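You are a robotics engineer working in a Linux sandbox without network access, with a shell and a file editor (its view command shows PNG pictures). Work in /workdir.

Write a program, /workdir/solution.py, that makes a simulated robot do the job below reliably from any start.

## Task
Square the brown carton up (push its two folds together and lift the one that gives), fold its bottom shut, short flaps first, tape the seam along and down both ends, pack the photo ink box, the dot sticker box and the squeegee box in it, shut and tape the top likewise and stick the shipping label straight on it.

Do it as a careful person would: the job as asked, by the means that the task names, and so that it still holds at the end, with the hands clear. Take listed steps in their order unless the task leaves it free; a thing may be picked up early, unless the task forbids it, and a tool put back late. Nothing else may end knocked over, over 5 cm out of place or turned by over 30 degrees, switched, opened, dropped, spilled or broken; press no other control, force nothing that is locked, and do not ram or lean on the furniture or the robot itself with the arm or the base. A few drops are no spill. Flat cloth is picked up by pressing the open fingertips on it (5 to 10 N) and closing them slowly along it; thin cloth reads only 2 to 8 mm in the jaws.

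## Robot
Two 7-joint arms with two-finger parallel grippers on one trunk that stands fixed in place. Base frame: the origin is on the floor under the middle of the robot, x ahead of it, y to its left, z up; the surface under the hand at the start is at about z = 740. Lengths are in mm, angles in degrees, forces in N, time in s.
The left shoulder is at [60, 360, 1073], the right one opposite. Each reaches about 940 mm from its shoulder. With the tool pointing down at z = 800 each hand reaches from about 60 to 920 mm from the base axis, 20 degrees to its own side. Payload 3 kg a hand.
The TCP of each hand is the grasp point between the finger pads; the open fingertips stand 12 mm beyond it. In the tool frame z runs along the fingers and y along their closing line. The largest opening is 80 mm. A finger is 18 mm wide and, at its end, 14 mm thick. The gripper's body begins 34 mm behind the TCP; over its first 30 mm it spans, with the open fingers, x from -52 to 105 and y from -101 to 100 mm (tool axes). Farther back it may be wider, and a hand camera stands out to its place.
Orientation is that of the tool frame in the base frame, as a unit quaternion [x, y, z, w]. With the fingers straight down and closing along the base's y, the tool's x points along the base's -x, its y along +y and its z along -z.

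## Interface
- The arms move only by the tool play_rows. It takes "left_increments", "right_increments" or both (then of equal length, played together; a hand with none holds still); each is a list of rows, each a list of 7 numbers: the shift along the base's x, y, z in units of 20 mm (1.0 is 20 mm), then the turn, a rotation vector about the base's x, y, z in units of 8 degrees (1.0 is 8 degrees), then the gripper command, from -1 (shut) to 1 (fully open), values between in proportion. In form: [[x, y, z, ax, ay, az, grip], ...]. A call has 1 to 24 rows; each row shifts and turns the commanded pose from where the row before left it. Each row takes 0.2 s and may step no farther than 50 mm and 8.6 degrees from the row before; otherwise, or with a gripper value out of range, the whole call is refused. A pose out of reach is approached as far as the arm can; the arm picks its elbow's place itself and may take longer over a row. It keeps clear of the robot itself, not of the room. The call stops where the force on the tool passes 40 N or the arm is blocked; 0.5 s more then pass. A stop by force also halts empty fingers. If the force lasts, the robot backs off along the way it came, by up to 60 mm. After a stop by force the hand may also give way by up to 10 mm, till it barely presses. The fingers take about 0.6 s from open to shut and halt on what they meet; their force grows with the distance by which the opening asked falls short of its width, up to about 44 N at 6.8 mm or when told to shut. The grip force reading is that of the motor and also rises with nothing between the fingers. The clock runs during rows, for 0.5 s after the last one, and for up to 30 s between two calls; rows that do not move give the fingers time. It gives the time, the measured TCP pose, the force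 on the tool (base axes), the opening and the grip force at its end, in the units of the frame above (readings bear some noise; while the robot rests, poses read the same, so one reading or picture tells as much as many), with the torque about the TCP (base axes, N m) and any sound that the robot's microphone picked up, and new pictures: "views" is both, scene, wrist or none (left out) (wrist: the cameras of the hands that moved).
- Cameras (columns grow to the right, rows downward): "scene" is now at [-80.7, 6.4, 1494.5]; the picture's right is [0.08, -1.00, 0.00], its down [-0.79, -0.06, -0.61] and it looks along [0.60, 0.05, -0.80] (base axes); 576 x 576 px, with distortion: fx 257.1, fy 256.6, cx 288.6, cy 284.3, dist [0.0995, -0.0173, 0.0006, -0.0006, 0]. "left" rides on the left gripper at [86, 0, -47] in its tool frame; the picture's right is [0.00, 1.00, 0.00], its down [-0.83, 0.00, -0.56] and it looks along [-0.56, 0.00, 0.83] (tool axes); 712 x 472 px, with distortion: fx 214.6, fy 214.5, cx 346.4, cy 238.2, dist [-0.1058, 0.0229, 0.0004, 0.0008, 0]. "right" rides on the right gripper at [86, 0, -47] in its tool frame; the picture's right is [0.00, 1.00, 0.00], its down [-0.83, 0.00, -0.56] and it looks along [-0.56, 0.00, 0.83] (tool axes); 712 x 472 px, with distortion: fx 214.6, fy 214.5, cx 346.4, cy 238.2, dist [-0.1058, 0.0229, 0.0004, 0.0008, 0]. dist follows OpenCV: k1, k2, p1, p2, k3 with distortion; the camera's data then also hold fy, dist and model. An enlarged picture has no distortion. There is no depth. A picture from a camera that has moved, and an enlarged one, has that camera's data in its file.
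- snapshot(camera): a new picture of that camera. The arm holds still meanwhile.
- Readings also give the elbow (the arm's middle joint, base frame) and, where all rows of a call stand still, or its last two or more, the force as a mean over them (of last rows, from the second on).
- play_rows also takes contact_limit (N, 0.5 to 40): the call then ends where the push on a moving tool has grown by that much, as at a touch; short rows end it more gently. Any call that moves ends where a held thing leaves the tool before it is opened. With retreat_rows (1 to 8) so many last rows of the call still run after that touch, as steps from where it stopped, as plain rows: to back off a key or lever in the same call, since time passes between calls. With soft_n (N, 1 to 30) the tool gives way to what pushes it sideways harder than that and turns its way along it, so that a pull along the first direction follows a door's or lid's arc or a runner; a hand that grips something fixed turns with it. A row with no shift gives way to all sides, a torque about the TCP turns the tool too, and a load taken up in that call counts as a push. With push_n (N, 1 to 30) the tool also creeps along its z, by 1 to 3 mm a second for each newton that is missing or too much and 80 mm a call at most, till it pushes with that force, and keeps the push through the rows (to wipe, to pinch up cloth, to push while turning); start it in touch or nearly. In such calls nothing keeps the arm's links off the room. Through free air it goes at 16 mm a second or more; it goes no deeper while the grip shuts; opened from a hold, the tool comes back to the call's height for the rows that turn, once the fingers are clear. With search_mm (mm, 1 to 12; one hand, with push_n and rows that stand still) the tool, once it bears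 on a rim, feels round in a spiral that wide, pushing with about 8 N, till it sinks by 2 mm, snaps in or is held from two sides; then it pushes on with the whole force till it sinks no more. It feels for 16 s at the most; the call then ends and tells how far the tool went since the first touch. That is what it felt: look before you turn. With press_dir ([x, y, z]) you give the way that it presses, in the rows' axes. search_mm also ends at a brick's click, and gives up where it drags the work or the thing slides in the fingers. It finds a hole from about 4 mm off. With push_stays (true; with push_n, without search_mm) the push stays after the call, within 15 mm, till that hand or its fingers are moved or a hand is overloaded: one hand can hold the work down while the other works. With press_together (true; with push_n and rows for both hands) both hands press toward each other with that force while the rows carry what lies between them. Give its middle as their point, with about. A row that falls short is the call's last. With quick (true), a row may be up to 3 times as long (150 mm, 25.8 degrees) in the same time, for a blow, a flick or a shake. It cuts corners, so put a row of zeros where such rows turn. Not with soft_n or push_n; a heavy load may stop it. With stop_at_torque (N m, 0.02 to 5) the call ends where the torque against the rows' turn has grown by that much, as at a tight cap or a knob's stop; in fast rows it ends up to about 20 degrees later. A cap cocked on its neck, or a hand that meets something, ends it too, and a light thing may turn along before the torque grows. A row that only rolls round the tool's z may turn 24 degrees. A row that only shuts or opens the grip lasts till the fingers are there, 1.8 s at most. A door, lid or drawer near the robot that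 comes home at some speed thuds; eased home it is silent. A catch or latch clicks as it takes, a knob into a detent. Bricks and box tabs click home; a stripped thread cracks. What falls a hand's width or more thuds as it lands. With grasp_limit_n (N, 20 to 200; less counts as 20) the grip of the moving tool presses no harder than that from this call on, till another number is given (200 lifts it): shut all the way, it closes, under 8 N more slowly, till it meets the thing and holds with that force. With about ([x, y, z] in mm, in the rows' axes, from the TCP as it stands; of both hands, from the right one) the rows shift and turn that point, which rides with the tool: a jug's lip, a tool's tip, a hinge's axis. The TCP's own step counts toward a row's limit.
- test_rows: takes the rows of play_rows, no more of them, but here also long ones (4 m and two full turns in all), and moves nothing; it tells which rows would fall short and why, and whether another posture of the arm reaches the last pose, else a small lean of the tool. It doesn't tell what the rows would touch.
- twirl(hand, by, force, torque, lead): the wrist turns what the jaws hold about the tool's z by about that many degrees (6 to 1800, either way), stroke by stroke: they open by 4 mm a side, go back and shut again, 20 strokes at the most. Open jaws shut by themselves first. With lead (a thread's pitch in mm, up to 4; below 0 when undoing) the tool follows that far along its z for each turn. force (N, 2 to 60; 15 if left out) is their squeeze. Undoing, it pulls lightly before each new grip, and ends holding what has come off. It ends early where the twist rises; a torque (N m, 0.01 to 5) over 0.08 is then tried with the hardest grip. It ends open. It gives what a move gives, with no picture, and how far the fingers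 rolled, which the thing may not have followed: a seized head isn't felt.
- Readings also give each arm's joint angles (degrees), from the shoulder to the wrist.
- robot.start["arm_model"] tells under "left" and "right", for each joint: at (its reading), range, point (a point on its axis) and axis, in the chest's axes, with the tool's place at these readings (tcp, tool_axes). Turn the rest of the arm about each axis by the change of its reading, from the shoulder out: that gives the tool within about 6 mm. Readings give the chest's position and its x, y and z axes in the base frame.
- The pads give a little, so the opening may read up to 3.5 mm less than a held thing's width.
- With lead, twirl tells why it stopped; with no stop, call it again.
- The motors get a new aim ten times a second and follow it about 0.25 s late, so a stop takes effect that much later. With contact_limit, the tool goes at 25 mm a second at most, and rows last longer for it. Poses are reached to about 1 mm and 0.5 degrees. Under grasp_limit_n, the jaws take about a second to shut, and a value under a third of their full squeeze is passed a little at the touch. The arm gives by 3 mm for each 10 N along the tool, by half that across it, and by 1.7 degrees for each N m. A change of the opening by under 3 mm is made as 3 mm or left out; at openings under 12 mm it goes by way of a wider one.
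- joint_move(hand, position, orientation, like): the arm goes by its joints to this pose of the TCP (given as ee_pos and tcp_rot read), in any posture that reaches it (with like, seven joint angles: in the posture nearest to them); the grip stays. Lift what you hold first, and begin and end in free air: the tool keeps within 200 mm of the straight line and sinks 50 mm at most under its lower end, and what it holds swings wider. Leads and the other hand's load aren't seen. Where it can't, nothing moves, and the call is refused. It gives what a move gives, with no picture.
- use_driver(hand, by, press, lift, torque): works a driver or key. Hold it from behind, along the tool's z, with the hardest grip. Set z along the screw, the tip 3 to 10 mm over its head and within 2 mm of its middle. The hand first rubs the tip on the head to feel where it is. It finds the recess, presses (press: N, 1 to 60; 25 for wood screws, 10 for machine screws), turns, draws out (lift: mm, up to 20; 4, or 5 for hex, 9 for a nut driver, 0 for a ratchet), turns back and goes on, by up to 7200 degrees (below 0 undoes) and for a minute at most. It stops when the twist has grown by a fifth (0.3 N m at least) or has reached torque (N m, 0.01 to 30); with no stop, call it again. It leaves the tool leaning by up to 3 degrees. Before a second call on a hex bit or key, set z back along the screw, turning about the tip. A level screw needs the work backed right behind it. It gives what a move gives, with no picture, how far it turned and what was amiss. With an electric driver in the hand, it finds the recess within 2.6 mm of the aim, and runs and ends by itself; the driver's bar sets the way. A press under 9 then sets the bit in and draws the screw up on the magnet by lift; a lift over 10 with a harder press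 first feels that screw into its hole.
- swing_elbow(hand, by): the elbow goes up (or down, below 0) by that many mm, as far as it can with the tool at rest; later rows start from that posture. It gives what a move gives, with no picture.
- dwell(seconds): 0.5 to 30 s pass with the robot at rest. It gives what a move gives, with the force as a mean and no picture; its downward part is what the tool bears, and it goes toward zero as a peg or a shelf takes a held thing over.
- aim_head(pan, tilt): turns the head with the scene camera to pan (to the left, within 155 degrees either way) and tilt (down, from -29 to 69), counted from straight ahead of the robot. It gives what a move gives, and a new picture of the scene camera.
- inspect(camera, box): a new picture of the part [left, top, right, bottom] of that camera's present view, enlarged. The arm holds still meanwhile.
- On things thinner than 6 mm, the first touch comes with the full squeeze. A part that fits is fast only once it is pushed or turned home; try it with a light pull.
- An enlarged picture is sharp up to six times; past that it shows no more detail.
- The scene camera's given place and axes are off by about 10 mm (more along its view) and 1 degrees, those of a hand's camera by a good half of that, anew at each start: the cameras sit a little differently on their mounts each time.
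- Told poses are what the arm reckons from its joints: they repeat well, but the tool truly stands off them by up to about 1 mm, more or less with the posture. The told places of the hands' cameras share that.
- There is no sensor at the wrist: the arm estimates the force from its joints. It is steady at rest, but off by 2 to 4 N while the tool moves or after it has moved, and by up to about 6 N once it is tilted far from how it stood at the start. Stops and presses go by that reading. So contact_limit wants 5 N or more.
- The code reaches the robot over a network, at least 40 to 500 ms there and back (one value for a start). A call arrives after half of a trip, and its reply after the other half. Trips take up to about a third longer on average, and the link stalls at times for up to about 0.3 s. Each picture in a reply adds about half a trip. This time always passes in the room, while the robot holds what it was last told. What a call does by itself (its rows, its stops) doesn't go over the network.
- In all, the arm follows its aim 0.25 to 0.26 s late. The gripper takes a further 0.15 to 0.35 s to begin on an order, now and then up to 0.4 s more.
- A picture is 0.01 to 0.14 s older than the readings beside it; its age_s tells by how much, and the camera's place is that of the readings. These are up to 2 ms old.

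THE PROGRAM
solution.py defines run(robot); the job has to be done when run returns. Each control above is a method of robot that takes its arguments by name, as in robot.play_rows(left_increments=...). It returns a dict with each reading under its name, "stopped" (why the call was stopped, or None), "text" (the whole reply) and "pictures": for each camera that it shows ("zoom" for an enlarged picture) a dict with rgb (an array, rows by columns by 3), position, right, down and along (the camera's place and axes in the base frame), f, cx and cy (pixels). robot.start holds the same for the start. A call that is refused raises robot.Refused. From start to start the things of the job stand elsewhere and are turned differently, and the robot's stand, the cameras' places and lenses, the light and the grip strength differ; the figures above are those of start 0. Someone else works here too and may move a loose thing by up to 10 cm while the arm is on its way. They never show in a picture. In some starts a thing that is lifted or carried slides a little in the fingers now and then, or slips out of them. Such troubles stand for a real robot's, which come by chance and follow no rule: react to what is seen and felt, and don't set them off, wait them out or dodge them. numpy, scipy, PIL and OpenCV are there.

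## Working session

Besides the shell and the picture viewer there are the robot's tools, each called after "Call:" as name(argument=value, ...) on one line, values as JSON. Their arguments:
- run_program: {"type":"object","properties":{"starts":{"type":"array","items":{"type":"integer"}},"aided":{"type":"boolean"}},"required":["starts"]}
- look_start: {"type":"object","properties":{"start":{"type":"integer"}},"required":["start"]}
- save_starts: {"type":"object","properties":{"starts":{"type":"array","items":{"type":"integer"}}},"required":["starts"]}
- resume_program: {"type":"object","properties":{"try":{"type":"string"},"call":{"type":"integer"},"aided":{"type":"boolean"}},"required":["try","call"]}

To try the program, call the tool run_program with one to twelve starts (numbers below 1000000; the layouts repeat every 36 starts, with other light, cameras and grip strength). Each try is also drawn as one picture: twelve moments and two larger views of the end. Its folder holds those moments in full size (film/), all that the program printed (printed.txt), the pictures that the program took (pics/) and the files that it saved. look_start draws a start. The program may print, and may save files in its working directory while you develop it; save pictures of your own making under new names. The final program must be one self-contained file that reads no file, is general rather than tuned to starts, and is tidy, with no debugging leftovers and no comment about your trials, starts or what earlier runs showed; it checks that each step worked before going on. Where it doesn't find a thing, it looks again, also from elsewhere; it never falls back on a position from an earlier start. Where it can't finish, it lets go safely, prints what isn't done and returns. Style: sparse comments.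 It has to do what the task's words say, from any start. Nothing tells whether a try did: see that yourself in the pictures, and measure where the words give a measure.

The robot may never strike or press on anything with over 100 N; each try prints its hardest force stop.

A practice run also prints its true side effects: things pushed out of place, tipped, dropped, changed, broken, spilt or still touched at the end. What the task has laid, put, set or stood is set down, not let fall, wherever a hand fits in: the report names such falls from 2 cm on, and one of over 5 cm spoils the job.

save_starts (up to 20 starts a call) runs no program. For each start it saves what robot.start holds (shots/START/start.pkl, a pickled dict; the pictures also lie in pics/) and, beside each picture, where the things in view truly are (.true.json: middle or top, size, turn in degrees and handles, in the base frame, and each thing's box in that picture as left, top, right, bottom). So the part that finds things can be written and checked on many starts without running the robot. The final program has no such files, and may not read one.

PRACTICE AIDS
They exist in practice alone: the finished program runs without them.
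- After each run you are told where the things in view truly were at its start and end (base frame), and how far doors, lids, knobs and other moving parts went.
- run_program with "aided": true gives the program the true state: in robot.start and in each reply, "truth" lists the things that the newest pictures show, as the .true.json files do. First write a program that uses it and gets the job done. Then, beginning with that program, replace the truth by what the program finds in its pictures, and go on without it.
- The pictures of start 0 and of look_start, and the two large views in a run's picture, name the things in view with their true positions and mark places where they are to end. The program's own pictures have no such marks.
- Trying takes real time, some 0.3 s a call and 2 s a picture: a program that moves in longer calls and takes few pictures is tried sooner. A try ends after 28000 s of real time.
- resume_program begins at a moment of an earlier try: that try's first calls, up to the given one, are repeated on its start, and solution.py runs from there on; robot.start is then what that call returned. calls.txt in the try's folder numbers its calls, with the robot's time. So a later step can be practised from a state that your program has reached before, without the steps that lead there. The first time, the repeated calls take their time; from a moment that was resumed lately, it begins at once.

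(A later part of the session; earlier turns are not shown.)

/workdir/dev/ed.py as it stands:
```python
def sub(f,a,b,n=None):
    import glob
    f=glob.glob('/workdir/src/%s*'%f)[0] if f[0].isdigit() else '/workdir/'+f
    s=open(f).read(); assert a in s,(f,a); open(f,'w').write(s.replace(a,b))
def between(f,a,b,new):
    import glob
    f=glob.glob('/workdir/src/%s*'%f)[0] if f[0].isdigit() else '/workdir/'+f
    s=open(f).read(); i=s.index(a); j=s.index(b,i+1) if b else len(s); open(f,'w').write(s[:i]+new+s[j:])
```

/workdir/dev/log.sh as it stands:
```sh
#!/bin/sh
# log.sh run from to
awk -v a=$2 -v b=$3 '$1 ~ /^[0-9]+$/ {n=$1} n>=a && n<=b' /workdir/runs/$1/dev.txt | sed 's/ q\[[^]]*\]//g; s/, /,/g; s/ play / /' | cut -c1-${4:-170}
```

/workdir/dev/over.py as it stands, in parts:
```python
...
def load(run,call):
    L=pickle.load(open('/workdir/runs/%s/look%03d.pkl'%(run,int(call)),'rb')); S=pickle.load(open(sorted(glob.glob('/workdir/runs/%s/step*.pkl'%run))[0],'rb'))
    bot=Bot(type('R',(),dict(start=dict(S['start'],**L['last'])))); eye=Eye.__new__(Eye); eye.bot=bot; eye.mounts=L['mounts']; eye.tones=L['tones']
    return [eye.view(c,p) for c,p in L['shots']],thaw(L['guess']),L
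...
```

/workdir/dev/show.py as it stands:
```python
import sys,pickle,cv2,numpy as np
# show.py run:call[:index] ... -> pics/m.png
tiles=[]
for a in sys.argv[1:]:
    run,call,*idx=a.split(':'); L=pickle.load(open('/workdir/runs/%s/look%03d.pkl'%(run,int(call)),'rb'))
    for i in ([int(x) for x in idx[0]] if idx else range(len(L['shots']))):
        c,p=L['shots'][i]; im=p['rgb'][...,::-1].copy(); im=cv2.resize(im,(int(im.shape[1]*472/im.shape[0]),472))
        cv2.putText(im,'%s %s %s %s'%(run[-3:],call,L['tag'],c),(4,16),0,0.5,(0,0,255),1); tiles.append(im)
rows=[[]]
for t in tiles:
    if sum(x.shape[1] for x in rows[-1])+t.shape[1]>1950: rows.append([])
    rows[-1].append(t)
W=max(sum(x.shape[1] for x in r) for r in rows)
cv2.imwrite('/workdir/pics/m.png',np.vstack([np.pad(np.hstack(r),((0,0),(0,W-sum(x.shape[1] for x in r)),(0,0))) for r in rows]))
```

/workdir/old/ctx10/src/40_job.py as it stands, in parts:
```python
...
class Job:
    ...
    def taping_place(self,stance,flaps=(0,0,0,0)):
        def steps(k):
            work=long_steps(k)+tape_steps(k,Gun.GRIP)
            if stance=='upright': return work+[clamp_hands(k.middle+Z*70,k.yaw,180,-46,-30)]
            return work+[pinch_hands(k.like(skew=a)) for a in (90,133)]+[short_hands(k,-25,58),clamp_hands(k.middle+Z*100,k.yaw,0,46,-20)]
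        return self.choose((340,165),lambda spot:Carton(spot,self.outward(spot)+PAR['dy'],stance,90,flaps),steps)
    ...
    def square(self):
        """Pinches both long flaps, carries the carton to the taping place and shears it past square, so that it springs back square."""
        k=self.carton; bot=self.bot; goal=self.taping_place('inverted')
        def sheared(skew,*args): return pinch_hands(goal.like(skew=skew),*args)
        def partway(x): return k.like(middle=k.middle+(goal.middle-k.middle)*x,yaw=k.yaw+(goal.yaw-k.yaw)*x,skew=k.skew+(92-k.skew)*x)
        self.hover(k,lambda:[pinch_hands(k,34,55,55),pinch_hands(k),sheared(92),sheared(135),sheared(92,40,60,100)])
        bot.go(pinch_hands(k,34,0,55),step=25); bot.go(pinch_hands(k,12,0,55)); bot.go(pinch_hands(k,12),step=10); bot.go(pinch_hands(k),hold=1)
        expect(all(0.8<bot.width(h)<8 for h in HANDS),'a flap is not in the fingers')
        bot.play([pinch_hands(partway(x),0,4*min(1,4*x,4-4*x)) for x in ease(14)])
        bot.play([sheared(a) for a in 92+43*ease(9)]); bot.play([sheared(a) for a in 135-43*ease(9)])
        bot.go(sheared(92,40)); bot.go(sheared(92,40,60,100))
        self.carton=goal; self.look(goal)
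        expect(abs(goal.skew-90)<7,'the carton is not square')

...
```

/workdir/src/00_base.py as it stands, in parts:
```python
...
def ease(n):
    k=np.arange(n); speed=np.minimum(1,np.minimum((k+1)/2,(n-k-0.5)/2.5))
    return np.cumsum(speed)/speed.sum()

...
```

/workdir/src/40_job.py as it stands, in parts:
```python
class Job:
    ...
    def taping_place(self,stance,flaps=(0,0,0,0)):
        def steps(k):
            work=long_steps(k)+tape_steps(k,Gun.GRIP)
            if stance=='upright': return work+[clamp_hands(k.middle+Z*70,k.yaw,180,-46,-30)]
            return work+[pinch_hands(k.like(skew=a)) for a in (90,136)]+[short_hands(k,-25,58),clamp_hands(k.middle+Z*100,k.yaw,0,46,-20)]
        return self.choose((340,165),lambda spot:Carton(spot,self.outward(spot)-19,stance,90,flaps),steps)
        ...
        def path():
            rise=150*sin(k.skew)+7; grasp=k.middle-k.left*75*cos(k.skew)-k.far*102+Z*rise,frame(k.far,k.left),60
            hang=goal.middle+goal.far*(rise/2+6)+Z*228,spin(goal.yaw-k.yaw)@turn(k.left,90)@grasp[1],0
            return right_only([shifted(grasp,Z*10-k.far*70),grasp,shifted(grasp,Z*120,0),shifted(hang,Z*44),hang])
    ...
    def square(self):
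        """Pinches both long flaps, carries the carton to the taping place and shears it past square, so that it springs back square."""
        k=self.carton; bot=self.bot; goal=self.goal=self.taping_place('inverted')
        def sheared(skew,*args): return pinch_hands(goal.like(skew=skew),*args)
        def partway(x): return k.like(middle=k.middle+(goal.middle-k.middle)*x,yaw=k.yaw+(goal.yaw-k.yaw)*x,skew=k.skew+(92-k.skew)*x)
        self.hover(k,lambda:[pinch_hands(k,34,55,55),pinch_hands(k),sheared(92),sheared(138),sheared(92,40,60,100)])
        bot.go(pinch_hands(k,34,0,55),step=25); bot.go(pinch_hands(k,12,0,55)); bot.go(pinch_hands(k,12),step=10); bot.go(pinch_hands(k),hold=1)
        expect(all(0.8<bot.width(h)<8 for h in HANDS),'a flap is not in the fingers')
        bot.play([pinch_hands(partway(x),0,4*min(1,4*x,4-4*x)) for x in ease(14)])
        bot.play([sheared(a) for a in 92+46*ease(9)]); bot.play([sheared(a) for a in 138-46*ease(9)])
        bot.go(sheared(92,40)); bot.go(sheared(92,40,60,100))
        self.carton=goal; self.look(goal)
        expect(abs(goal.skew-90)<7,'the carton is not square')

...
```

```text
truly, at the end (base frame, mm): brown carton middle [657.0, -178.0, 792.0], turned -65.0 degrees; shipping label middle [558.0, -230.0, 845.0], turned -155.0 degrees; door lever middle [679.0, 554.0, 1021.0], turned to -0.0 degrees (shut 0.0, open 40.0); brown carton right top flap middle [617.0, -276.0, 839.0], turned to 89.9 degrees (shut 90.0, open 0.0); brown carton back top flap middle [555.0, -233.0, 843.0], turned to 90.2 degrees (shut 90.0, open 0.0); brown carton right wall middle [634.0, -310.0, 792.0], turned to 87.4 degrees (shut 90.0, open 0.0); brown carton back wall middle [521.0, -249.0, 792.0], turned to 92.6 degrees (shut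 90.0, open 0.0); door middle [475.0, 758.0, 999.0], turned to 0.0 degrees (shut 0.0, open 100.0); brown carton front top flap middle [622.0, -194.0, 843.0], turned to 90.2 degrees (shut 90.0, open 0.0); brown carton left top flap middle [561.0, -151.0, 839.0], turned to 89.9 degrees (shut 90.0, open 0.0)
truly, parts that move: brown carton left bottom flap turns from 90 (shut) to 0 (open) degrees: 0 at the start, -4.1 to 125.3 on the way, 89.7 at the end; brown carton front bottom flap turns from 90 (shut) to 0 (open) degrees: 0 at the start, -3.3 to 90.3 on the way, 90 at the end; brown carton left wall turns from 90 (shut) to 0 (open) degrees: 2 at the start, 2 to 135 on the way, 87.4 at the end; brown carton left top flap turns from 90 (shut) to 0 (open) degrees: 0 at the start, -119.5 to 126 on the way, 89.9 at the end; brown carton front top flap turns from 90 (shut) to 0 (open) degrees: 0 at the start, -121.6 to 90.3 on the way, 90.2 at the end; brown carton back bottom flap turns from 90 (shut) to 0 (open) degrees: 0 at the start, -1.8 to 90.3 on the way, 90 at the end; brown carton back wall turns from 90 (shut) to 0 (open) degrees: 178 at the start, 45 to 178 on the way, 92.6 at the end; brown carton back top flap turns from 90 (shut) to 0 (open) degrees: 0 at the start, -117.2 to 90.3 on the way, 90.2 at the end
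[21 drag] Trying to square the carton up: it found no way there; nothing moved
[30 drag] Trying to square the carton up: row 16 (row 16: the arm would meet the other arm; short by 3.0 mm and 0.0 degrees)
The carton is packed, taped and labelled.
t 948.8 real 2071

start 202: the program ran to its end; ended at 806 s after 507 calls; force stops 0; side effects: none; picture: runs/080_start202/film.png
truly, at the start (base frame, mm): brown carton middle [577.0, -193.0, 742.0], turned -13.0 degrees; photo ink box middle [391.0, -97.0, 761.0], turned 136.0 degrees; brown carton inside top [567.0, -237.0, 818.0], turned -13.0 degrees; dot sticker box middle [446.0, -31.0, 759.0], turned -55.0 degrees; squeegee box middle [671.0, 3.0, 752.0], turned -31.0 degrees; shipping label middle [515.0, 55.0, 815.0], turned -49.0 degrees; label feeder middle [534.0, 72.0, 777.0], turned -49.0 degrees; brown carton left bottom flap middle [528.0, -269.0, 748.0], turned to 0.0 degrees (shut 90.0, open 0.0); brown carton front bottom flap middle [556.0, -280.0, 742.0], turned to 0.0 degrees (shut 90.0, open 0.0); brown carton left wall middle [548.0, -186.0, 748.0], turned to 2.0 degrees (shut 90.0, open 0.0); carton leaflet middle [924.0, 13.0, 873.0], turned -41.0 degrees; brown carton back bottom flap middle [702.0, -315.0, 751.0], turned to 0.0 degrees (shut 90.0, open 0.0); brown carton left top flap middle [567.0, -104.0, 748.0], turned to 0.0 degrees (shut 90.0, open 0.0); brown carton front top flap middle [598.0, -107.0, 742.0], turned to 0.0 degrees (shut 90.0, open 0.0); brown carton back wall middle [723.0, -228.0, 751.0], turned to 178.0 degrees (shut 90.0, open 0.0); door lever middle [609.0, 554.0, 1021.0], turned to -0.0 degrees (shut 0.0, open 40.0)
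truly, at the end (base frame, mm): brown carton middle [616.0, -205.0, 792.0], turned -70.0 degrees; shipping label middle [514.0, -249.0, 845.0], turned -160.0 degrees; door lever middle [609.0, 554.0, 1021.0], turned to -0.0 degrees (shut 0.0, open 40.0); brown carton right top flap middle [566.0, -299.0, 839.0], turned to 89.9 degrees (shut 90.0, open 0.0); brown carton right wall middle [581.0, -335.0, 792.0], turned to 87.4 degrees (shut 90.0, open 0.0); brown carton back top flap middle [509.0, -250.0, 843.0], turned to 90.2 degrees (shut 90.0, open 0.0); brown carton back wall middle [473.0, -263.0, 792.0], turned to 92.6 degrees (shut 90.0, open 0.0); brown carton front top flap middle [580.0, -218.0, 843.0], turned to 90.2 degrees (shut 90.0, open 0.0); door middle [404.0, 758.0, 999.0], turned to 0.0 degrees (shut 0.0, open 100.0); brown carton left top flap middle [523.0, -169.0, 839.0], turned to 89.9 degrees (shut 90.0, open 0.0)
truly, parts that move: brown carton left bottom flap turns from 90 (shut) to 0 (open) degrees: 0 at the start, -3.6 to 122.8 on the way, 89.7 at the end; brown carton front bottom flap turns from 90 (shut) to 0 (open) degrees: 0 at the start, -2.6 to 90.3 on the way, 90 at the end; brown carton left wall turns from 90 (shut) to 0 (open) degrees: 2 at the start, 2 to 135 on the way, 87.4 at the end; brown carton back bottom flap turns from 90 (shut) to 0 (open) degrees: 0 at the start, -1.9 to 90.3 on the way, 90 at the end; brown carton left top flap turns from 90 (shut) to 0 (open) degrees: 0 at the start, -120.3 to 124.9 on the way, 89.9 at the end; brown carton front top flap turns from 90 (shut) to 0 (open) degrees: 0 at the start, -122.4 to 90.3 on the way, 90.2 at the end; brown carton back wall turns from 90 (shut) to 0 (open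) degrees: 178 at the start, 45 to 178 on the way, 92.6 at the end; door lever turns from 0 (shut) to 40 (open) degrees: -0 at the start, -0 to -0 on the way, -0 at the end
The carton is packed, taped and labelled.
t 802.6 real 1949

start 203: the program ran to its end; ended at 874 s after 580 calls; force stops 0; side effects: none; picture: runs/080_start203/film.png
truly, at the start (base frame, mm): brown carton middle [656.0, -191.0, 742.0], turned -48.0 degrees; photo ink box middle [433.0, -88.0, 761.0], turned -64.0 degrees; brown carton inside top [623.0, -221.0, 818.0], turned -48.0 degrees; dot sticker box middle [549.0, -51.0, 759.0], turned -82.0 degrees; squeegee box middle [851.0, -87.0, 752.0], turned -89.0 degrees; shipping label middle [635.0, 64.0, 815.0], turned -78.0 degrees; label feeder middle [661.0, 70.0, 777.0], turned -78.0 degrees; brown carton left bottom flap middle [573.0, -226.0, 748.0], turned to 0.0 degrees (shut 90.0, open 0.0); brown carton front bottom flap middle [590.0, -251.0, 742.0], turned to 0.0 degrees (shut 90.0, open 0.0); brown carton left top flap middle [699.0, -112.0, 748.0], turned to 0.0 degrees (shut 90.0, open 0.0); brown carton left wall middle [636.0, -169.0, 748.0], turned to 2.0 degrees (shut 90.0, open 0.0); brown carton back bottom flap middle [690.0, -362.0, 751.0], turned to 0.0 degrees (shut 90.0, open 0.0); brown carton front top flap middle [722.0, -132.0, 742.0], turned to 0.0 degrees (shut 90.0, open 0.0); brown carton back wall middle [757.0, -303.0, 751.0], turned to 178.0 degrees (shut 90.0, open 0.0)
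truly, at the end (base frame, mm): brown carton middle [680.0, -160.0, 792.0], turned -65.0 degrees; shipping label middle [505.0, -59.0, 740.0], turned -153.0 degrees; door lever middle [679.0, 554.0, 1021.0], turned to -0.0 degrees (shut 0.0, open 40.0); brown carton right top flap middle [640.0, -258.0, 839.0], turned to 89.8 degrees (shut 90.0, open 0.0); brown carton back top flap middle [579.0, -215.0, 843.0], turned to 90.1 degrees (shut 90.0, open 0.0); brown carton right wall middle [658.0, -292.0, 792.0], turned to 87.4 degrees (shut 90.0, open 0.0); brown carton back wall middle [544.0, -231.0, 793.0], turned to 92.6 degrees (shut 90.0, open 0.0); door middle [475.0, 758.0, 999.0], turned to 0.0 degrees (shut 0.0, open 100.0); brown carton front top flap middle [646.0, -176.0, 843.0], turned to 90.2 degrees (shut 90.0, open 0.0)
truly, parts that move: brown carton left bottom flap turns from 90 (shut) to 0 (open) degrees: 0 at the start, -2.5 to 123.2 on the way, 89.7 at the end; brown carton front bottom flap turns from 90 (shut) to 0 (open) degrees: 0 at the start, -3.1 to 90.3 on the way, 89.9 at the end; brown carton left top flap turns from 90 (shut) to 0 (open) degrees: 0 at the start, -121.8 to 124.9 on the way, 89.8 at the end; brown carton left wall turns from 90 (shut) to 0 (open) degrees: 2 at the start, 2 to 135 on the way, 87.4 at the end; brown carton back bottom flap turns from 90 (shut) to 0 (open) degrees: 0 at the start, -1.9 to 90.3 on the way, 89.9 at the end; brown carton front top flap turns from 90 (shut) to 0 (open) degrees: 0 at the start, -118.5 to 90.3 on the way, 90.2 at the end; brown carton back wall turns from 90 (shut) to 0 (open) degrees: 178 at the start, 45 to 178 on the way, 92.6 at the end; door lever turns from 0 (shut)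 to 40 (open) degrees: -0 at the start, -0 to -0 on the way, -0 at the end
[522 label] Trying to stick the label on: the label is not straight on the carton
[535 label] Trying to stick the label on: there is no label on the feeder
[546 label] Trying to stick the label on: there is no label on the feeder
[557 label] Trying to stick the label on: there is no label on the feeder
[568 label] Trying to stick the label on: there is no label on the feeder
Not done: stick the label on; put the tape gun back
t 870.9 real 2092

start 205: the program ran to its end; ended at 942 s after 546 calls; force stops 0; side effects: none; picture: runs/080_start205/film.png
truly, at the start (base frame, mm): brown carton middle [601.0, -195.0, 742.0], turned -21.0 degrees; photo ink box middle [435.0, -88.0, 761.0], turned -175.0 degrees; brown carton inside top [585.0, -237.0, 818.0], turned -21.0 degrees; dot sticker box middle [497.0, -7.0, 759.0], turned -141.0 degrees; squeegee box middle [783.0, -46.0, 752.0], turned 122.0 degrees; shipping label middle [605.0, 106.0, 815.0], turned -57.0 degrees; label feeder middle [627.0, 120.0, 777.0], turned -57.0 degrees; brown carton left top flap middle [603.0, -105.0, 748.0], turned to 0.0 degrees (shut 90.0, open 0.0); brown carton left bottom flap middle [542.0, -264.0, 748.0], turned to 0.0 degrees (shut 90.0, open 0.0); brown carton front top flap middle [632.0, -112.0, 742.0], turned to 0.0 degrees (shut 90.0, open 0.0); brown carton front bottom flap middle [569.0, -278.0, 742.0], turned to 0.0 degrees (shut 90.0, open 0.0); brown carton left wall middle [572.0, -185.0, 748.0], turned to 2.0 degrees (shut 90.0, open 0.0); brown carton back bottom flap middle [709.0, -332.0, 751.0], turned to 0.0 degrees (shut 90.0, open 0.0); brown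 carton back wall middle [741.0, -249.0, 751.0], turned to 178.0 degrees (shut 90.0, open 0.0)
truly, at the end (base frame, mm): brown carton middle [676.0, -156.0, 792.0], turned -64.0 degrees; shipping label middle [579.0, -212.0, 845.0], turned -153.0 degrees; door lever middle [679.0, 554.0, 1021.0], turned to -0.0 degrees (shut 0.0, open 40.0); brown carton right top flap middle [638.0, -255.0, 839.0], turned to 89.9 degrees (shut 90.0, open 0.0); brown carton back top flap middle [576.0, -213.0, 843.0], turned to 90.2 degrees (shut 90.0, open 0.0); brown carton right wall middle [656.0, -289.0, 792.0], turned to 87.4 degrees (shut 90.0, open 0.0); brown carton back wall middle [542.0, -230.0, 792.0], turned to 92.6 degrees (shut 90.0, open 0.0); door middle [475.0, 758.0, 999.0], turned to 0.0 degrees (shut 0.0, open 100.0); brown carton front top flap middle [642.0, -173.0, 843.0], turned to 90.2 degrees (shut 90.0, open 0.0)
truly, parts that move: brown carton left top flap turns from 90 (shut) to 0 (open) degrees: 0 at the start, -120.6 to 126.2 on the way, 89.9 at the end; brown carton left bottom flap turns from 90 (shut) to 0 (open) degrees: 0 at the start, -4 to 124.9 on the way, 89.7 at the end; brown carton front top flap turns from 90 (shut) to 0 (open) degrees: 0 at the start, -121.5 to 90.3 on the way, 90.2 at the end; brown carton front bottom flap turns from 90 (shut) to 0 (open) degrees: 0 at the start, -2.7 to 90.3 on the way, 90 at the end; brown carton left wall turns from 90 (shut) to 0 (open) degrees: 2 at the start, 2 to 135 on the way, 87.4 at the end; brown carton back bottom flap turns from 90 (shut) to 0 (open) degrees: 0 at the start, -1.8 to 90.3 on the way, 90 at the end; brown carton back wall turns from 90 (shut) to 0 (open) degrees: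 178 at the start, 45 to 178 on the way, 92.6 at the end; door lever turns from 0 (shut) to 40 (open) degrees: -0 at the start, -0 to -0 on the way, -0 at the end
The carton is packed, taped and labelled.
t 938.3 real 1972

start 206: the program ran to its end; ended at 1086 s after 627 calls; force stops 1, the hardest at 40 N; side effects: order label is still touched; picture: runs/080_start206/film.png
truly, at the start (base frame, mm): brown carton middle [575.0, -238.0, 742.0], turned -39.0 degrees; photo ink box middle [389.0, -152.0, 761.0], turned -53.0 degrees; brown carton inside top [547.0, -273.0, 818.0], turned -39.0 degrees; dot sticker box middle [455.0, -40.0, 759.0], turned -112.0 degrees; squeegee box middle [726.0, -73.0, 752.0], turned -102.0 degrees; shipping label middle [613.0, 28.0, 815.0], turned -15.0 degrees; brown carton left bottom flap middle [499.0, -285.0, 748.0], turned to 0.0 degrees (shut 90.0, open 0.0); brown carton front bottom flap middle [520.0, -307.0, 742.0], turned to 0.0 degrees (shut 90.0, open 0.0); brown carton back bottom flap middle [636.0, -401.0, 751.0], turned to 0.0 degrees (shut 90.0, open 0.0); label feeder middle [619.0, 53.0, 777.0], turned -15.0 degrees; brown carton left wall middle [552.0, -219.0, 748.0], turned to 2.0 degrees (shut 90.0, open 0.0); brown carton back wall middle [692.0, -332.0, 751.0], turned to 178.0 degrees (shut 90.0, open 0.0); brown carton left top flap middle [605.0, -153.0, 748.0], turned to 0.0 degrees (shut 90.0, open 0.0); brown carton front top flap middle [631.0, -169.0, 742.0], turned to 0.0 degrees (shut 90.0, open 0.0)
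truly, at the end (base frame, mm): brown carton middle [658.0, -283.0, 792.0], turned -67.0 degrees; shipping label middle [448.0, 350.0, 1105.0], turned -84.0 degrees; brown carton right top flap middle [614.0, -380.0, 839.0], turned to 89.9 degrees (shut 90.0, open 0.0); door lever middle [644.0, 519.0, 1021.0], turned to -0.0 degrees (shut 0.0, open 40.0); brown carton back top flap middle [554.0, -334.0, 843.0], turned to 90.2 degrees (shut 90.0, open 0.0); brown carton back wall middle [519.0, -349.0, 792.0], turned to 92.6 degrees (shut 90.0, open 0.0); brown carton right wall middle [630.0, -415.0, 792.0], turned to 87.4 degrees (shut 90.0, open 0.0); brown carton front top flap middle [622.0, -298.0, 843.0], turned to 90.2 degrees (shut 90.0, open 0.0); brown carton left top flap middle [563.0, -252.0, 839.0], turned to 89.9 degrees (shut 90.0, open 0.0); door middle [440.0, 723.0, 999.0], turned to 0.0 degrees (shut 0.0, open 100.0); brown carton left wall middle [546.0, -218.0, 792.0], turned to 87.4 degrees (shut 90.0, open 0.0)
truly, parts that move: brown carton left bottom flap turns from 90 (shut) to 0 (open) degrees: 0 at the start, -4.2 to 124.5 on the way, 89.7 at the end; brown carton front bottom flap turns from 90 (shut) to 0 (open) degrees: 0 at the start, -2.8 to 90.3 on the way, 90 at the end; brown carton back bottom flap turns from 90 (shut) to 0 (open) degrees: 0 at the start, -1.8 to 90.3 on the way, 90 at the end; brown carton left wall turns from 90 (shut) to 0 (open) degrees: 2 at the start, 2 to 135 on the way, 87.4 at the end; brown carton back wall turns from 90 (shut) to 0 (open) degrees: 178 at the start, 45 to 178 on the way, 92.6 at the end; brown carton left top flap turns from 90 (shut) to 0 (open) degrees: 0 at the start, -121.3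 to 126.4 on the way, 89.9 at the end; brown carton front top flap turns from 90 (shut) to 0 (open) degrees: 0 at the start, -121.5 to 90.4 on the way, 90.2 at the end; door lever turns from 0 (shut) to 40 (open) degrees: -0 at the start, -0 to -0 on the way, -0 at the end
[487 label] Trying to stick the label on: stopped in row 4 (left hand): the force on the tool passed its limit at 40 N (the readings are from after the stop); the commanded pose is now the measured one
[565 label] Trying to stick the label on: the label is not straight on the carton
[581 label] Trying to stick the label on: the label feeder is not where it should be
[605 label] Trying to stick the label on: the label feeder is not where it should be
[619 label] Trying to stick the label on: the label feeder is not where it should be
Not done: stick the label on; put the tape gun back
t 1081.9 real 2277

start 207: the program ran to its end; ended at 841 s after 484 calls; force stops 0; side effects: none; picture: runs/080_start207/film.png
truly, at the start (base frame, mm): brown carton middle [603.0, -143.0, 742.0], turned -48.0 degrees; photo ink box middle [435.0, -25.0, 761.0], turned 118.0 degrees; brown carton inside top [570.0, -173.0, 818.0], turned -48.0 degrees; dot sticker box middle [511.0, 52.0, 759.0], turned -71.0 degrees; squeegee box middle [744.0, 18.0, 752.0], turned 84.0 degrees; shipping label middle [600.0, 147.0, 815.0], turned -49.0 degrees; brown carton back bottom flap middle [638.0, -314.0, 751.0], turned to 0.0 degrees (shut 90.0, open 0.0); label feeder middle [619.0, 164.0, 777.0], turned -49.0 degrees; brown carton back wall middle [704.0, -254.0, 751.0], turned to 178.0 degrees (shut 90.0, open 0.0); brown carton front bottom flap middle [537.0, -203.0, 742.0], turned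 to 0.0 degrees (shut 90.0, open 0.0); brown carton left bottom flap middle [520.0, -178.0, 748.0], turned to 0.0 degrees (shut 90.0, open 0.0); brown carton left wall middle [582.0, -121.0, 748.0], turned to 2.0 degrees (shut 90.0, open 0.0); brown carton back top flap middle [769.0, -194.0, 751.0], turned to 0.0 degrees (shut 90.0, open 0.0); brown carton left top flap middle [645.0, -63.0, 748.0], turned to 0.0 degrees (shut 90.0, open 0.0); brown carton front top flap middle [668.0, -83.0, 742.0], turned to 0.0 degrees (shut 90.0, open 0.0); red tape gun middle [910.0, -374.0, 769.0], turned 50.0 degrees
truly, at the end (base frame, mm): brown carton middle [664.0, -142.0, 792.0], turned -63.0 degrees; shipping label middle [565.0, -197.0, 845.0], turned -153.0 degrees; door lever middle [644.0, 589.0, 1021.0], turned to -0.0 degrees (shut 0.0, open 40.0); brown carton right top flap middle [627.0, -241.0, 839.0], turned to 89.9 degrees (shut 90.0, open 0.0); brown carton back top flap middle [564.0, -199.0, 843.0], turned to 90.2 degrees (shut 90.0, open 0.0); brown carton right wall middle [645.0, -275.0, 792.0], turned to 87.4 degrees (shut 90.0, open 0.0); brown carton back wall middle [530.0, -216.0, 792.0], turned to 92.6 degrees (shut 90.0, open 0.0); door middle [440.0, 793.0, 999.0], turned to 0.0 degrees (shut 0.0, open 100.0); brown carton front top flap middle [630.0, -159.0, 843.0], turned to 90.2 degrees (shut 90.0, open 0.0)
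truly, parts that move: brown carton back bottom flap turns from 90 (shut) to 0 (open) degrees: 0 at the start, -1.9 to 90.3 on the way, 90 at the end; brown carton back wall turns from 90 (shut) to 0 (open) degrees: 178 at the start, 45 to 178 on the way, 92.6 at the end; brown carton front bottom flap turns from 90 (shut) to 0 (open) degrees: 0 at the start, -2.3 to 90.3 on the way, 90 at the end; brown carton left bottom flap turns from 90 (shut) to 0 (open) degrees: 0 at the start, -3.1 to 122.2 on the way, 89.7 at the end; brown carton left wall turns from 90 (shut) to 0 (open) degrees: 2 at the start, 2 to 135 on the way, 87.4 at the end; brown carton back top flap turns from 90 (shut) to 0 (open) degrees: 0 at the start, -118.8 to 90.3 on the way, 90.2 at the end; brown carton left top flap turns from 90 (shut) to 0 (open) degrees: 0 at the start, -122.3 to 126.1 on the way, 89.9 at the end; brown carton front top flap turns from 90 (shut) to 0 (open) degrees: 0 at the start, -120.8 to 90.3 on the way, 90.2 at the end
The carton is packed, taped and labelled.
t 837.0 real 1959
```

```bash
cd /workdir && python3 - <<'EOF'
import sys; sys.path.insert(0,'dev')
from ed import *
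sub('40','sheared(138)','sheared(135)'); sub('40','92+46*ease(9)','92+43*ease(9)'); sub('40','138-46*ease(9)','135-43*ease(9)'); sub('40','for a in (90,136)]','for a in (90,133)]')
EOF
echo 203; sh dev/log.sh 080_start203 478 522 120 | grep -v "label:13[01][0-9] r" | sed 's/ M\[[^]]*\]//g' | head -34; echo 206; sh dev/log.sh 080_start206 470 488 150 | sed 's/ M\[[^]]*\]//g'; python3 - <<'EOF'
import pickle,glob
for run,a in (('203',480),('206',470)):
  for f in sorted(glob.glob('/workdir/runs/080_start%s/look*.pkl'%run)):
    if a<int(f[-7:-4])<a+(45 if run=='203' else 100):
        L=pickle.load(open(f,'rb')); t=L['truth'].get('shipping label'); print(run,f[-7:-4],L['tag'],t and (t['centre'],t['yaw'],t['tilt']))
EOF
```

```text
203
481 t761 label:1302 l[587,54,822] e[-0.2,-0.0,-1.0] F[-1,0,2] w40.0  
482 t763 label:1302 l[584,52,833] e[-3.2,-1.6,4.9] F[-8,0,13] w2.8  
483 t764 label:1303 l[587,53,838] e[3.8,0.0,3.2] F[7,-2,4] w0.6  
484 t765 label:1303 l[575,51,846] e[-0.4,-0.3,-1.1] F[3,-2,-1] w0.3  
485 t767 label:1303 l[565,49,864] e[-0.2,-0.3,-0.6] F[1,0,0] w0.3  
486 t769 label:1303 l[547,45,894] e[0.3,-0.3,-0.3] F[1,-1,0] w0.3  
487 t771 label:1304 l[532,42,992] e[-0.3,0.1,-0.3] F[2,-2,0] w0.3  
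488 t774 label:1306 l[553,-158,983] e[-0.1,-1.0,-0.5] F[0,-2,-1] w0.3  
   look 491 upr [615.9,-201.8] yaw-63.4 sk92 [90,90,86,87] moved [0,0] 0 | 261/0 sure err[-0.3,-1.1] -0.4 sk-0 fl[0,0,-4
492 t778 label:1307 l[571,-192,952] e[-0.1,-0.1,-0.7] F[0,-3,2] w0.3  
493 t780 label:1307 l[576,-203,930] e[-0.4,-0.6,-0.3] F[0,-2,0] w0.3  
494 t781 label:1307 l[574,-198,918] e[0.2,-0.4,-0.2] F[0,-5,1] w0.3  
495 t782 label:1307 l[569,-187,897] e[0.6,-0.9,-0.1] F[1,-2,3] w0.3  
496 t784 label:1307 l[564,-178,877] e[0.3,-0.7,-1.2] F[1,-4,2] w0.3  
497 t785 label:1307 l[563,-176,871] e[0.5,-0.9,3.7] F[0,-4,9] w0.4  
503 t795 label:1311 l[563,-176,875] e[0.3,-0.2,-0.1] F[0,-3,-1] w16.3  
504 t798 label:1311 l[545,-139,878] e[0.5,-0.0,0.3] F[0,-2,1] w16.3  
505 t799 label:1311 l[508,-68,973] e[-0.2,-0.6,0.2] F[-1,-2,1] w16.3  
   look 519 upr [612.0,-196.4] yaw-64.4 sk92 [90,90,85,88] moved [-4,5] -1 | 346/0 sure err[0.8,-0.4] 0.6 sk-0 fl[0,0,-5
   look 522 label [579.5,-212.0] yaw25.6 moved [0,0] 0 | 0/0 UNSURE err[-3.0,-170.1] -1.4 tilt179
   TROUBLE 522 label the label is not straight on the carton
206
473 t826 slide:1173 l[503,-106,818] e[-0.8,0.7,-0.1] F[-1,-1,3] w79.5 r[635,-363,819] e[0.9,-1.2,0.4] F[1,3,1] w
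474 t828 slide:1174 l[514,-123,819] e[1.1,1.6,0.3] F[-2,3,1] w79.5 r[626,-347,819] e[0.9,-2.3,0.8] F[1,-2,0] w79.9
475 t829 slide:1174 l[515,-124,819] e[0.5,4.0,-0.0] F[-3,9,2] w79.9 r[625,-346,820] e[1.6,-5.1,1.6] F[2,-7,0] w7
476 t830 slide:1174 l[525,-134,819] e[-0.5,3.4,0.1] F[-4,10,2] w79.9 r[635,-355,820] e[1.7,-4.2,1.3] F[2,-5,2] w7
477 t832 slide:1174 l[522,-129,819] e[0.1,0.2,0.2] F[0,-2,2] w79.5 r[638,-359,819] e[0.6,-0.4,0.6] F[0,2,1] w79
478 t833 slide:1174 l[510,-106,949] e[-0.3,0.9,0.4] F[-1,0,1] w79.5 r[649,-381,949] e[0.4,-0.7,0.7] F[2,2,1] w7
   look 481 upr [578.9,-244.9] yaw-64.9 sk92 [90,90,84,85] moved [-1,-1] -2 | 327/1 sure err[0.5,0.2] 0.1 sk-0 fl[0,0,-6,-5] tilt90
== slide <<run_path>.Carton object at 0x7f6ae89337e0> call 481 real 1924 upr [578.9,-244.9] yaw-64.9 sk92 [90,90,84,85]
   plan 20 None l:g20 r:g21
482 t844 label:1301 l[581,-62,956] e[-12.0,-6.5,-0.5] F[-1,0,0] w39.6 r[607,-375,975] e[7.8,-1.4,-4.5] F[0,1,0] M[-0.18,-0.1,-0.08
483 t846 label:1301 l[592,-54,958] e[-0.7,0.8,0.5] F[0,0,1] w39.6 r[600,-374,980] e[0.2,-0.1,0.1] F[1,2,0] w29
   look 486 label feeder [620.5,53.2] yaw344.8 moved [-1,1] 0 | 245/0 sure err[1.4,0.5] -0.2 tilt0
487 t849 label:1301 l[591,-54,894] e[-0.2,0.1,71.4] F[-1,1,3] w39.6 r[599,-374,980] e[0.0,-0.1,0.2] F[1,1,0] w
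   TROUBLE 487 label stopped in row 4 (left hand): the force on the tool passed its limit at 40 N (the readings are from after the stop); the commande
488 t851 let_go:1354 l[579,-98,943] e[-0.0,-0.4,-0.3] F[-1,1,0] w39.6  
203 491 label ([570.0, -189.0, 937.0], -153.0, 55)
203 519 label ([505.0, -59.0, 740.0], -153.0, 179)
203 522 label ([505.0, -59.0, 740.0], -153.0, 179)
206 472 slide ([613.0, 28.0, 815.0], -15.0, 0)
206 481 slide ([613.0, 28.0, 815.0], -15.0, 0)
206 486 label ([613.0, 28.0, 815.0], -15.0, 0)
206 496 tour ([613.0, 28.0, 815.0], -15.0, 0)
206 499 label ([613.0, 28.0, 815.0], -15.0, 0)
206 503 slide ([613.0, 28.0, 815.0], -15.0, 0)
206 512 slide ([613.0, 28.0, 815.0], -15.0, 0)
206 518 label ([613.0, 28.0, 815.0], -15.0, 0)
206 522 label ([613.0, 28.0, 815.0], -15.0, 0)
206 534 label ([545.0, -301.0, 936.0], -157.0, 55)
206 562 label ([498.0, -206.0, 920.0], -158.0, 55)
206 565 label ([498.0, -206.0, 920.0], -159.0, 55)
```

```bash
cd /workdir && sh dev/log.sh 080_start203 497 516 110 | sed 's/ M\[[^]]*\]//g' | awk '{print $1,$4,$5,$6}' | tr '\n' ';' | cut -c1-900; echo; echo ok149; sh dev/log.sh 079_start149 487 500 110 | sed 's/ M\[[^]]*\]//g' | awk '{print $1,$4,$5,$6}' | tr '\n' ';' | cut -c1-700; echo; echo 206;  sh dev/log.sh 080_start206 535 552 110 | sed 's/ M\[[^]]*\]//g' | awk '{print $1,$4,$5,$6,$7}' | tr '\n' ';' | cut -c1-900; grep -h "^487 \|^483 " runs/080_start206/dev.txt | cut -c1-140;  python3 dev/show.py 080_start203:491:02 080_start203:519:0 080_start206:486:01 080_start206:562:0
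```

```text
497 l[563,-176,871] e[0.5,-0.9,3.7] F[0,-4,9];498 r[605,-262,872] e[-1.0,0.5,0.7] F[1,1,-2];499 r[606,-262,859] e[-0.5,0.4,2.3] F[-2,0,2];500 r[605,-262,872] e[-0.8,0.4,0.8] F[-1,0,-3];501 r[593,-239,873] e[-0.8,-0.6,1.3] F[0,1,-1];502 r[595,-243,860] e[1.0,-4.2,3.2] F[3,-6,2];503 l[563,-176,875] e[0.3,-0.2,-0.1] F[0,-3,-1];504 l[545,-139,878] e[0.5,-0.0,0.3] F[0,-2,1];505 l[508,-68,973] e[-0.2,-0.6,0.2] F[-1,-2,1];506 r[593,-239,872] e[-0.8,-0.3,0.6] F[0,0,-2];507 r[584,-219,872] e[-0.4,-0.6,0.6] F[0,-1,-2];508 r[584,-220,859] e[-0.2,-1.0,2.2] F[1,0,3];509 r[584,-220,872] e[-0.3,-1.0,0.9] F[0,1,-3];510 r[574,-199,873] e[-0.4,0.4,1.2] F[0,0,-2];511 r[574,-199,859] e[-0.3,0.1,2.3] F[-1,1,2];512 r[574,-200,872] e[-0.5,-0.3,0.6] F[0,1,-4];513 r[564,-180,873] e[-0.6,-0.4,1.2] F[1,-1,-2];514 r[564,-180,859] e[-0.6,-0.4,2.4] F[-1,1,3];515 r[564,-180,880] e[-0.8,-0.3,0.9] F[0,0,-4];516 r[613,-2

ok149
487 l[517,-186,878] e[0.2,-0.6,0.6] F[3,-2,0];488 l[516,-185,870] e[0.4,-1.5,3.3] F[3,-3,5];489 r[550,-274,872] e[-1.0,-0.1,0.5] F[0,1,1];490 r[550,-274,860] e[-1.2,-0.4,2.9] F[0,0,8];491 r[550,-274,872] e[-1.3,-0.2,1.0] F[2,-1,-1];492 r[540,-250,872] e[-0.8,-0.6,0.7] F[1,0,0];493 r[540,-249,860] e[-1.1,-0.4,3.0] F[-2,-1,7];494 l[516,-184,875] e[0.1,-0.4,0.1] F[3,0,0];495 l[502,-146,878] e[0.8,-1.2,0.8] F[2,0,-1];496 l[472,-71,974] e[0.6,-0.5,0.5] F[2,-1,1];497 r[540,-249,872] e[-1.0,-0.2,0.9] F[1,0,-1];498 r[532,-228,872] e[-0.8,0.1,0.9] F[0,-1,0];499 r[532,-229,860] e[-0.7,-0.3,3.1] F[-2,0,9];500 r[532,-228,872] e[-1.0,-0.0,0.5] F[0,0,-2];

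206
535 l[544,-306,952] e[-0.8,1.9,-1.0] F[0,0,1] w0.4;536 l[549,-318,929] e[-0.8,1.4,-1.5] F[-1,0,4] w0.4;537 l[546,-312,918] e[-0.8,1.2,-0.8] F[0,0,2] w0.4;538 l[542,-301,897] e[-0.6,1.5,-0.7] F[0,0,4] w0.4;539 l[538,-292,876] e[-0.6,1.0,-1.7] F[-1,-2,4] w0.4;540 l[537,-291,872] e[-0.1,0.3,4.5] F[0,-3,10] w0.4;541 r[576,-381,871] e[-1.1,-0.3,-0.0] F[1,2,1] w30.0;542 r[576,-381,860] e[-0.7,-0.7,2.6] F[-1,1,6] w30.3;543 r[576,-381,872] e[-0.9,-0.5,0.1] F[1,2,0] w30.0;544 r[565,-356,872] e[-0.5,-0.3,0.1] F[0,0,1] w30.0;545 r[566,-358,860] e[0.1,-2.5,2.6] F[1,-2,6] w30.3;546 l[536,-289,874] e[-0.9,1.8,-1.0] F[0,-1,0] w16.3;547 l[520,-253,876] e[-0.9,0.7,-1.0] F[0,-1,2] w16.3;548 l[487,-179,972] e[-2.0,1.2,-1.3] F[1,0,0] w16.3;549 r[565,-356,872] e[-1.0,-0.6,0.5] F[0,1,1] w30.0;550 r[556,-336,872] e[-0.9,-0.7,0.2] F[1,0,0] w30.0;551 r[556,-336,859] e[-0.4,-0.4,2.4] F[-1,1,7] w30.3;552 r[556,-33
483 play t846 label:1301 l[592, -54, 958] e[-0.7, 0.8, 0.5] F[0, 0, 1] M[-0.11, 0.05, -0.21] w39.6 q[37, 50, 20, 65, -52, 103, 46] r[600, -3
487 play t849 label:1301 l[591, -54, 894] e[-0.2, 0.1, 71.4] F[-1, 1, 3] M[-0.22, 0.08, -0.22] w39.6 q[37, 55, 21, 67, -53, 99, 49] r[599, -
```

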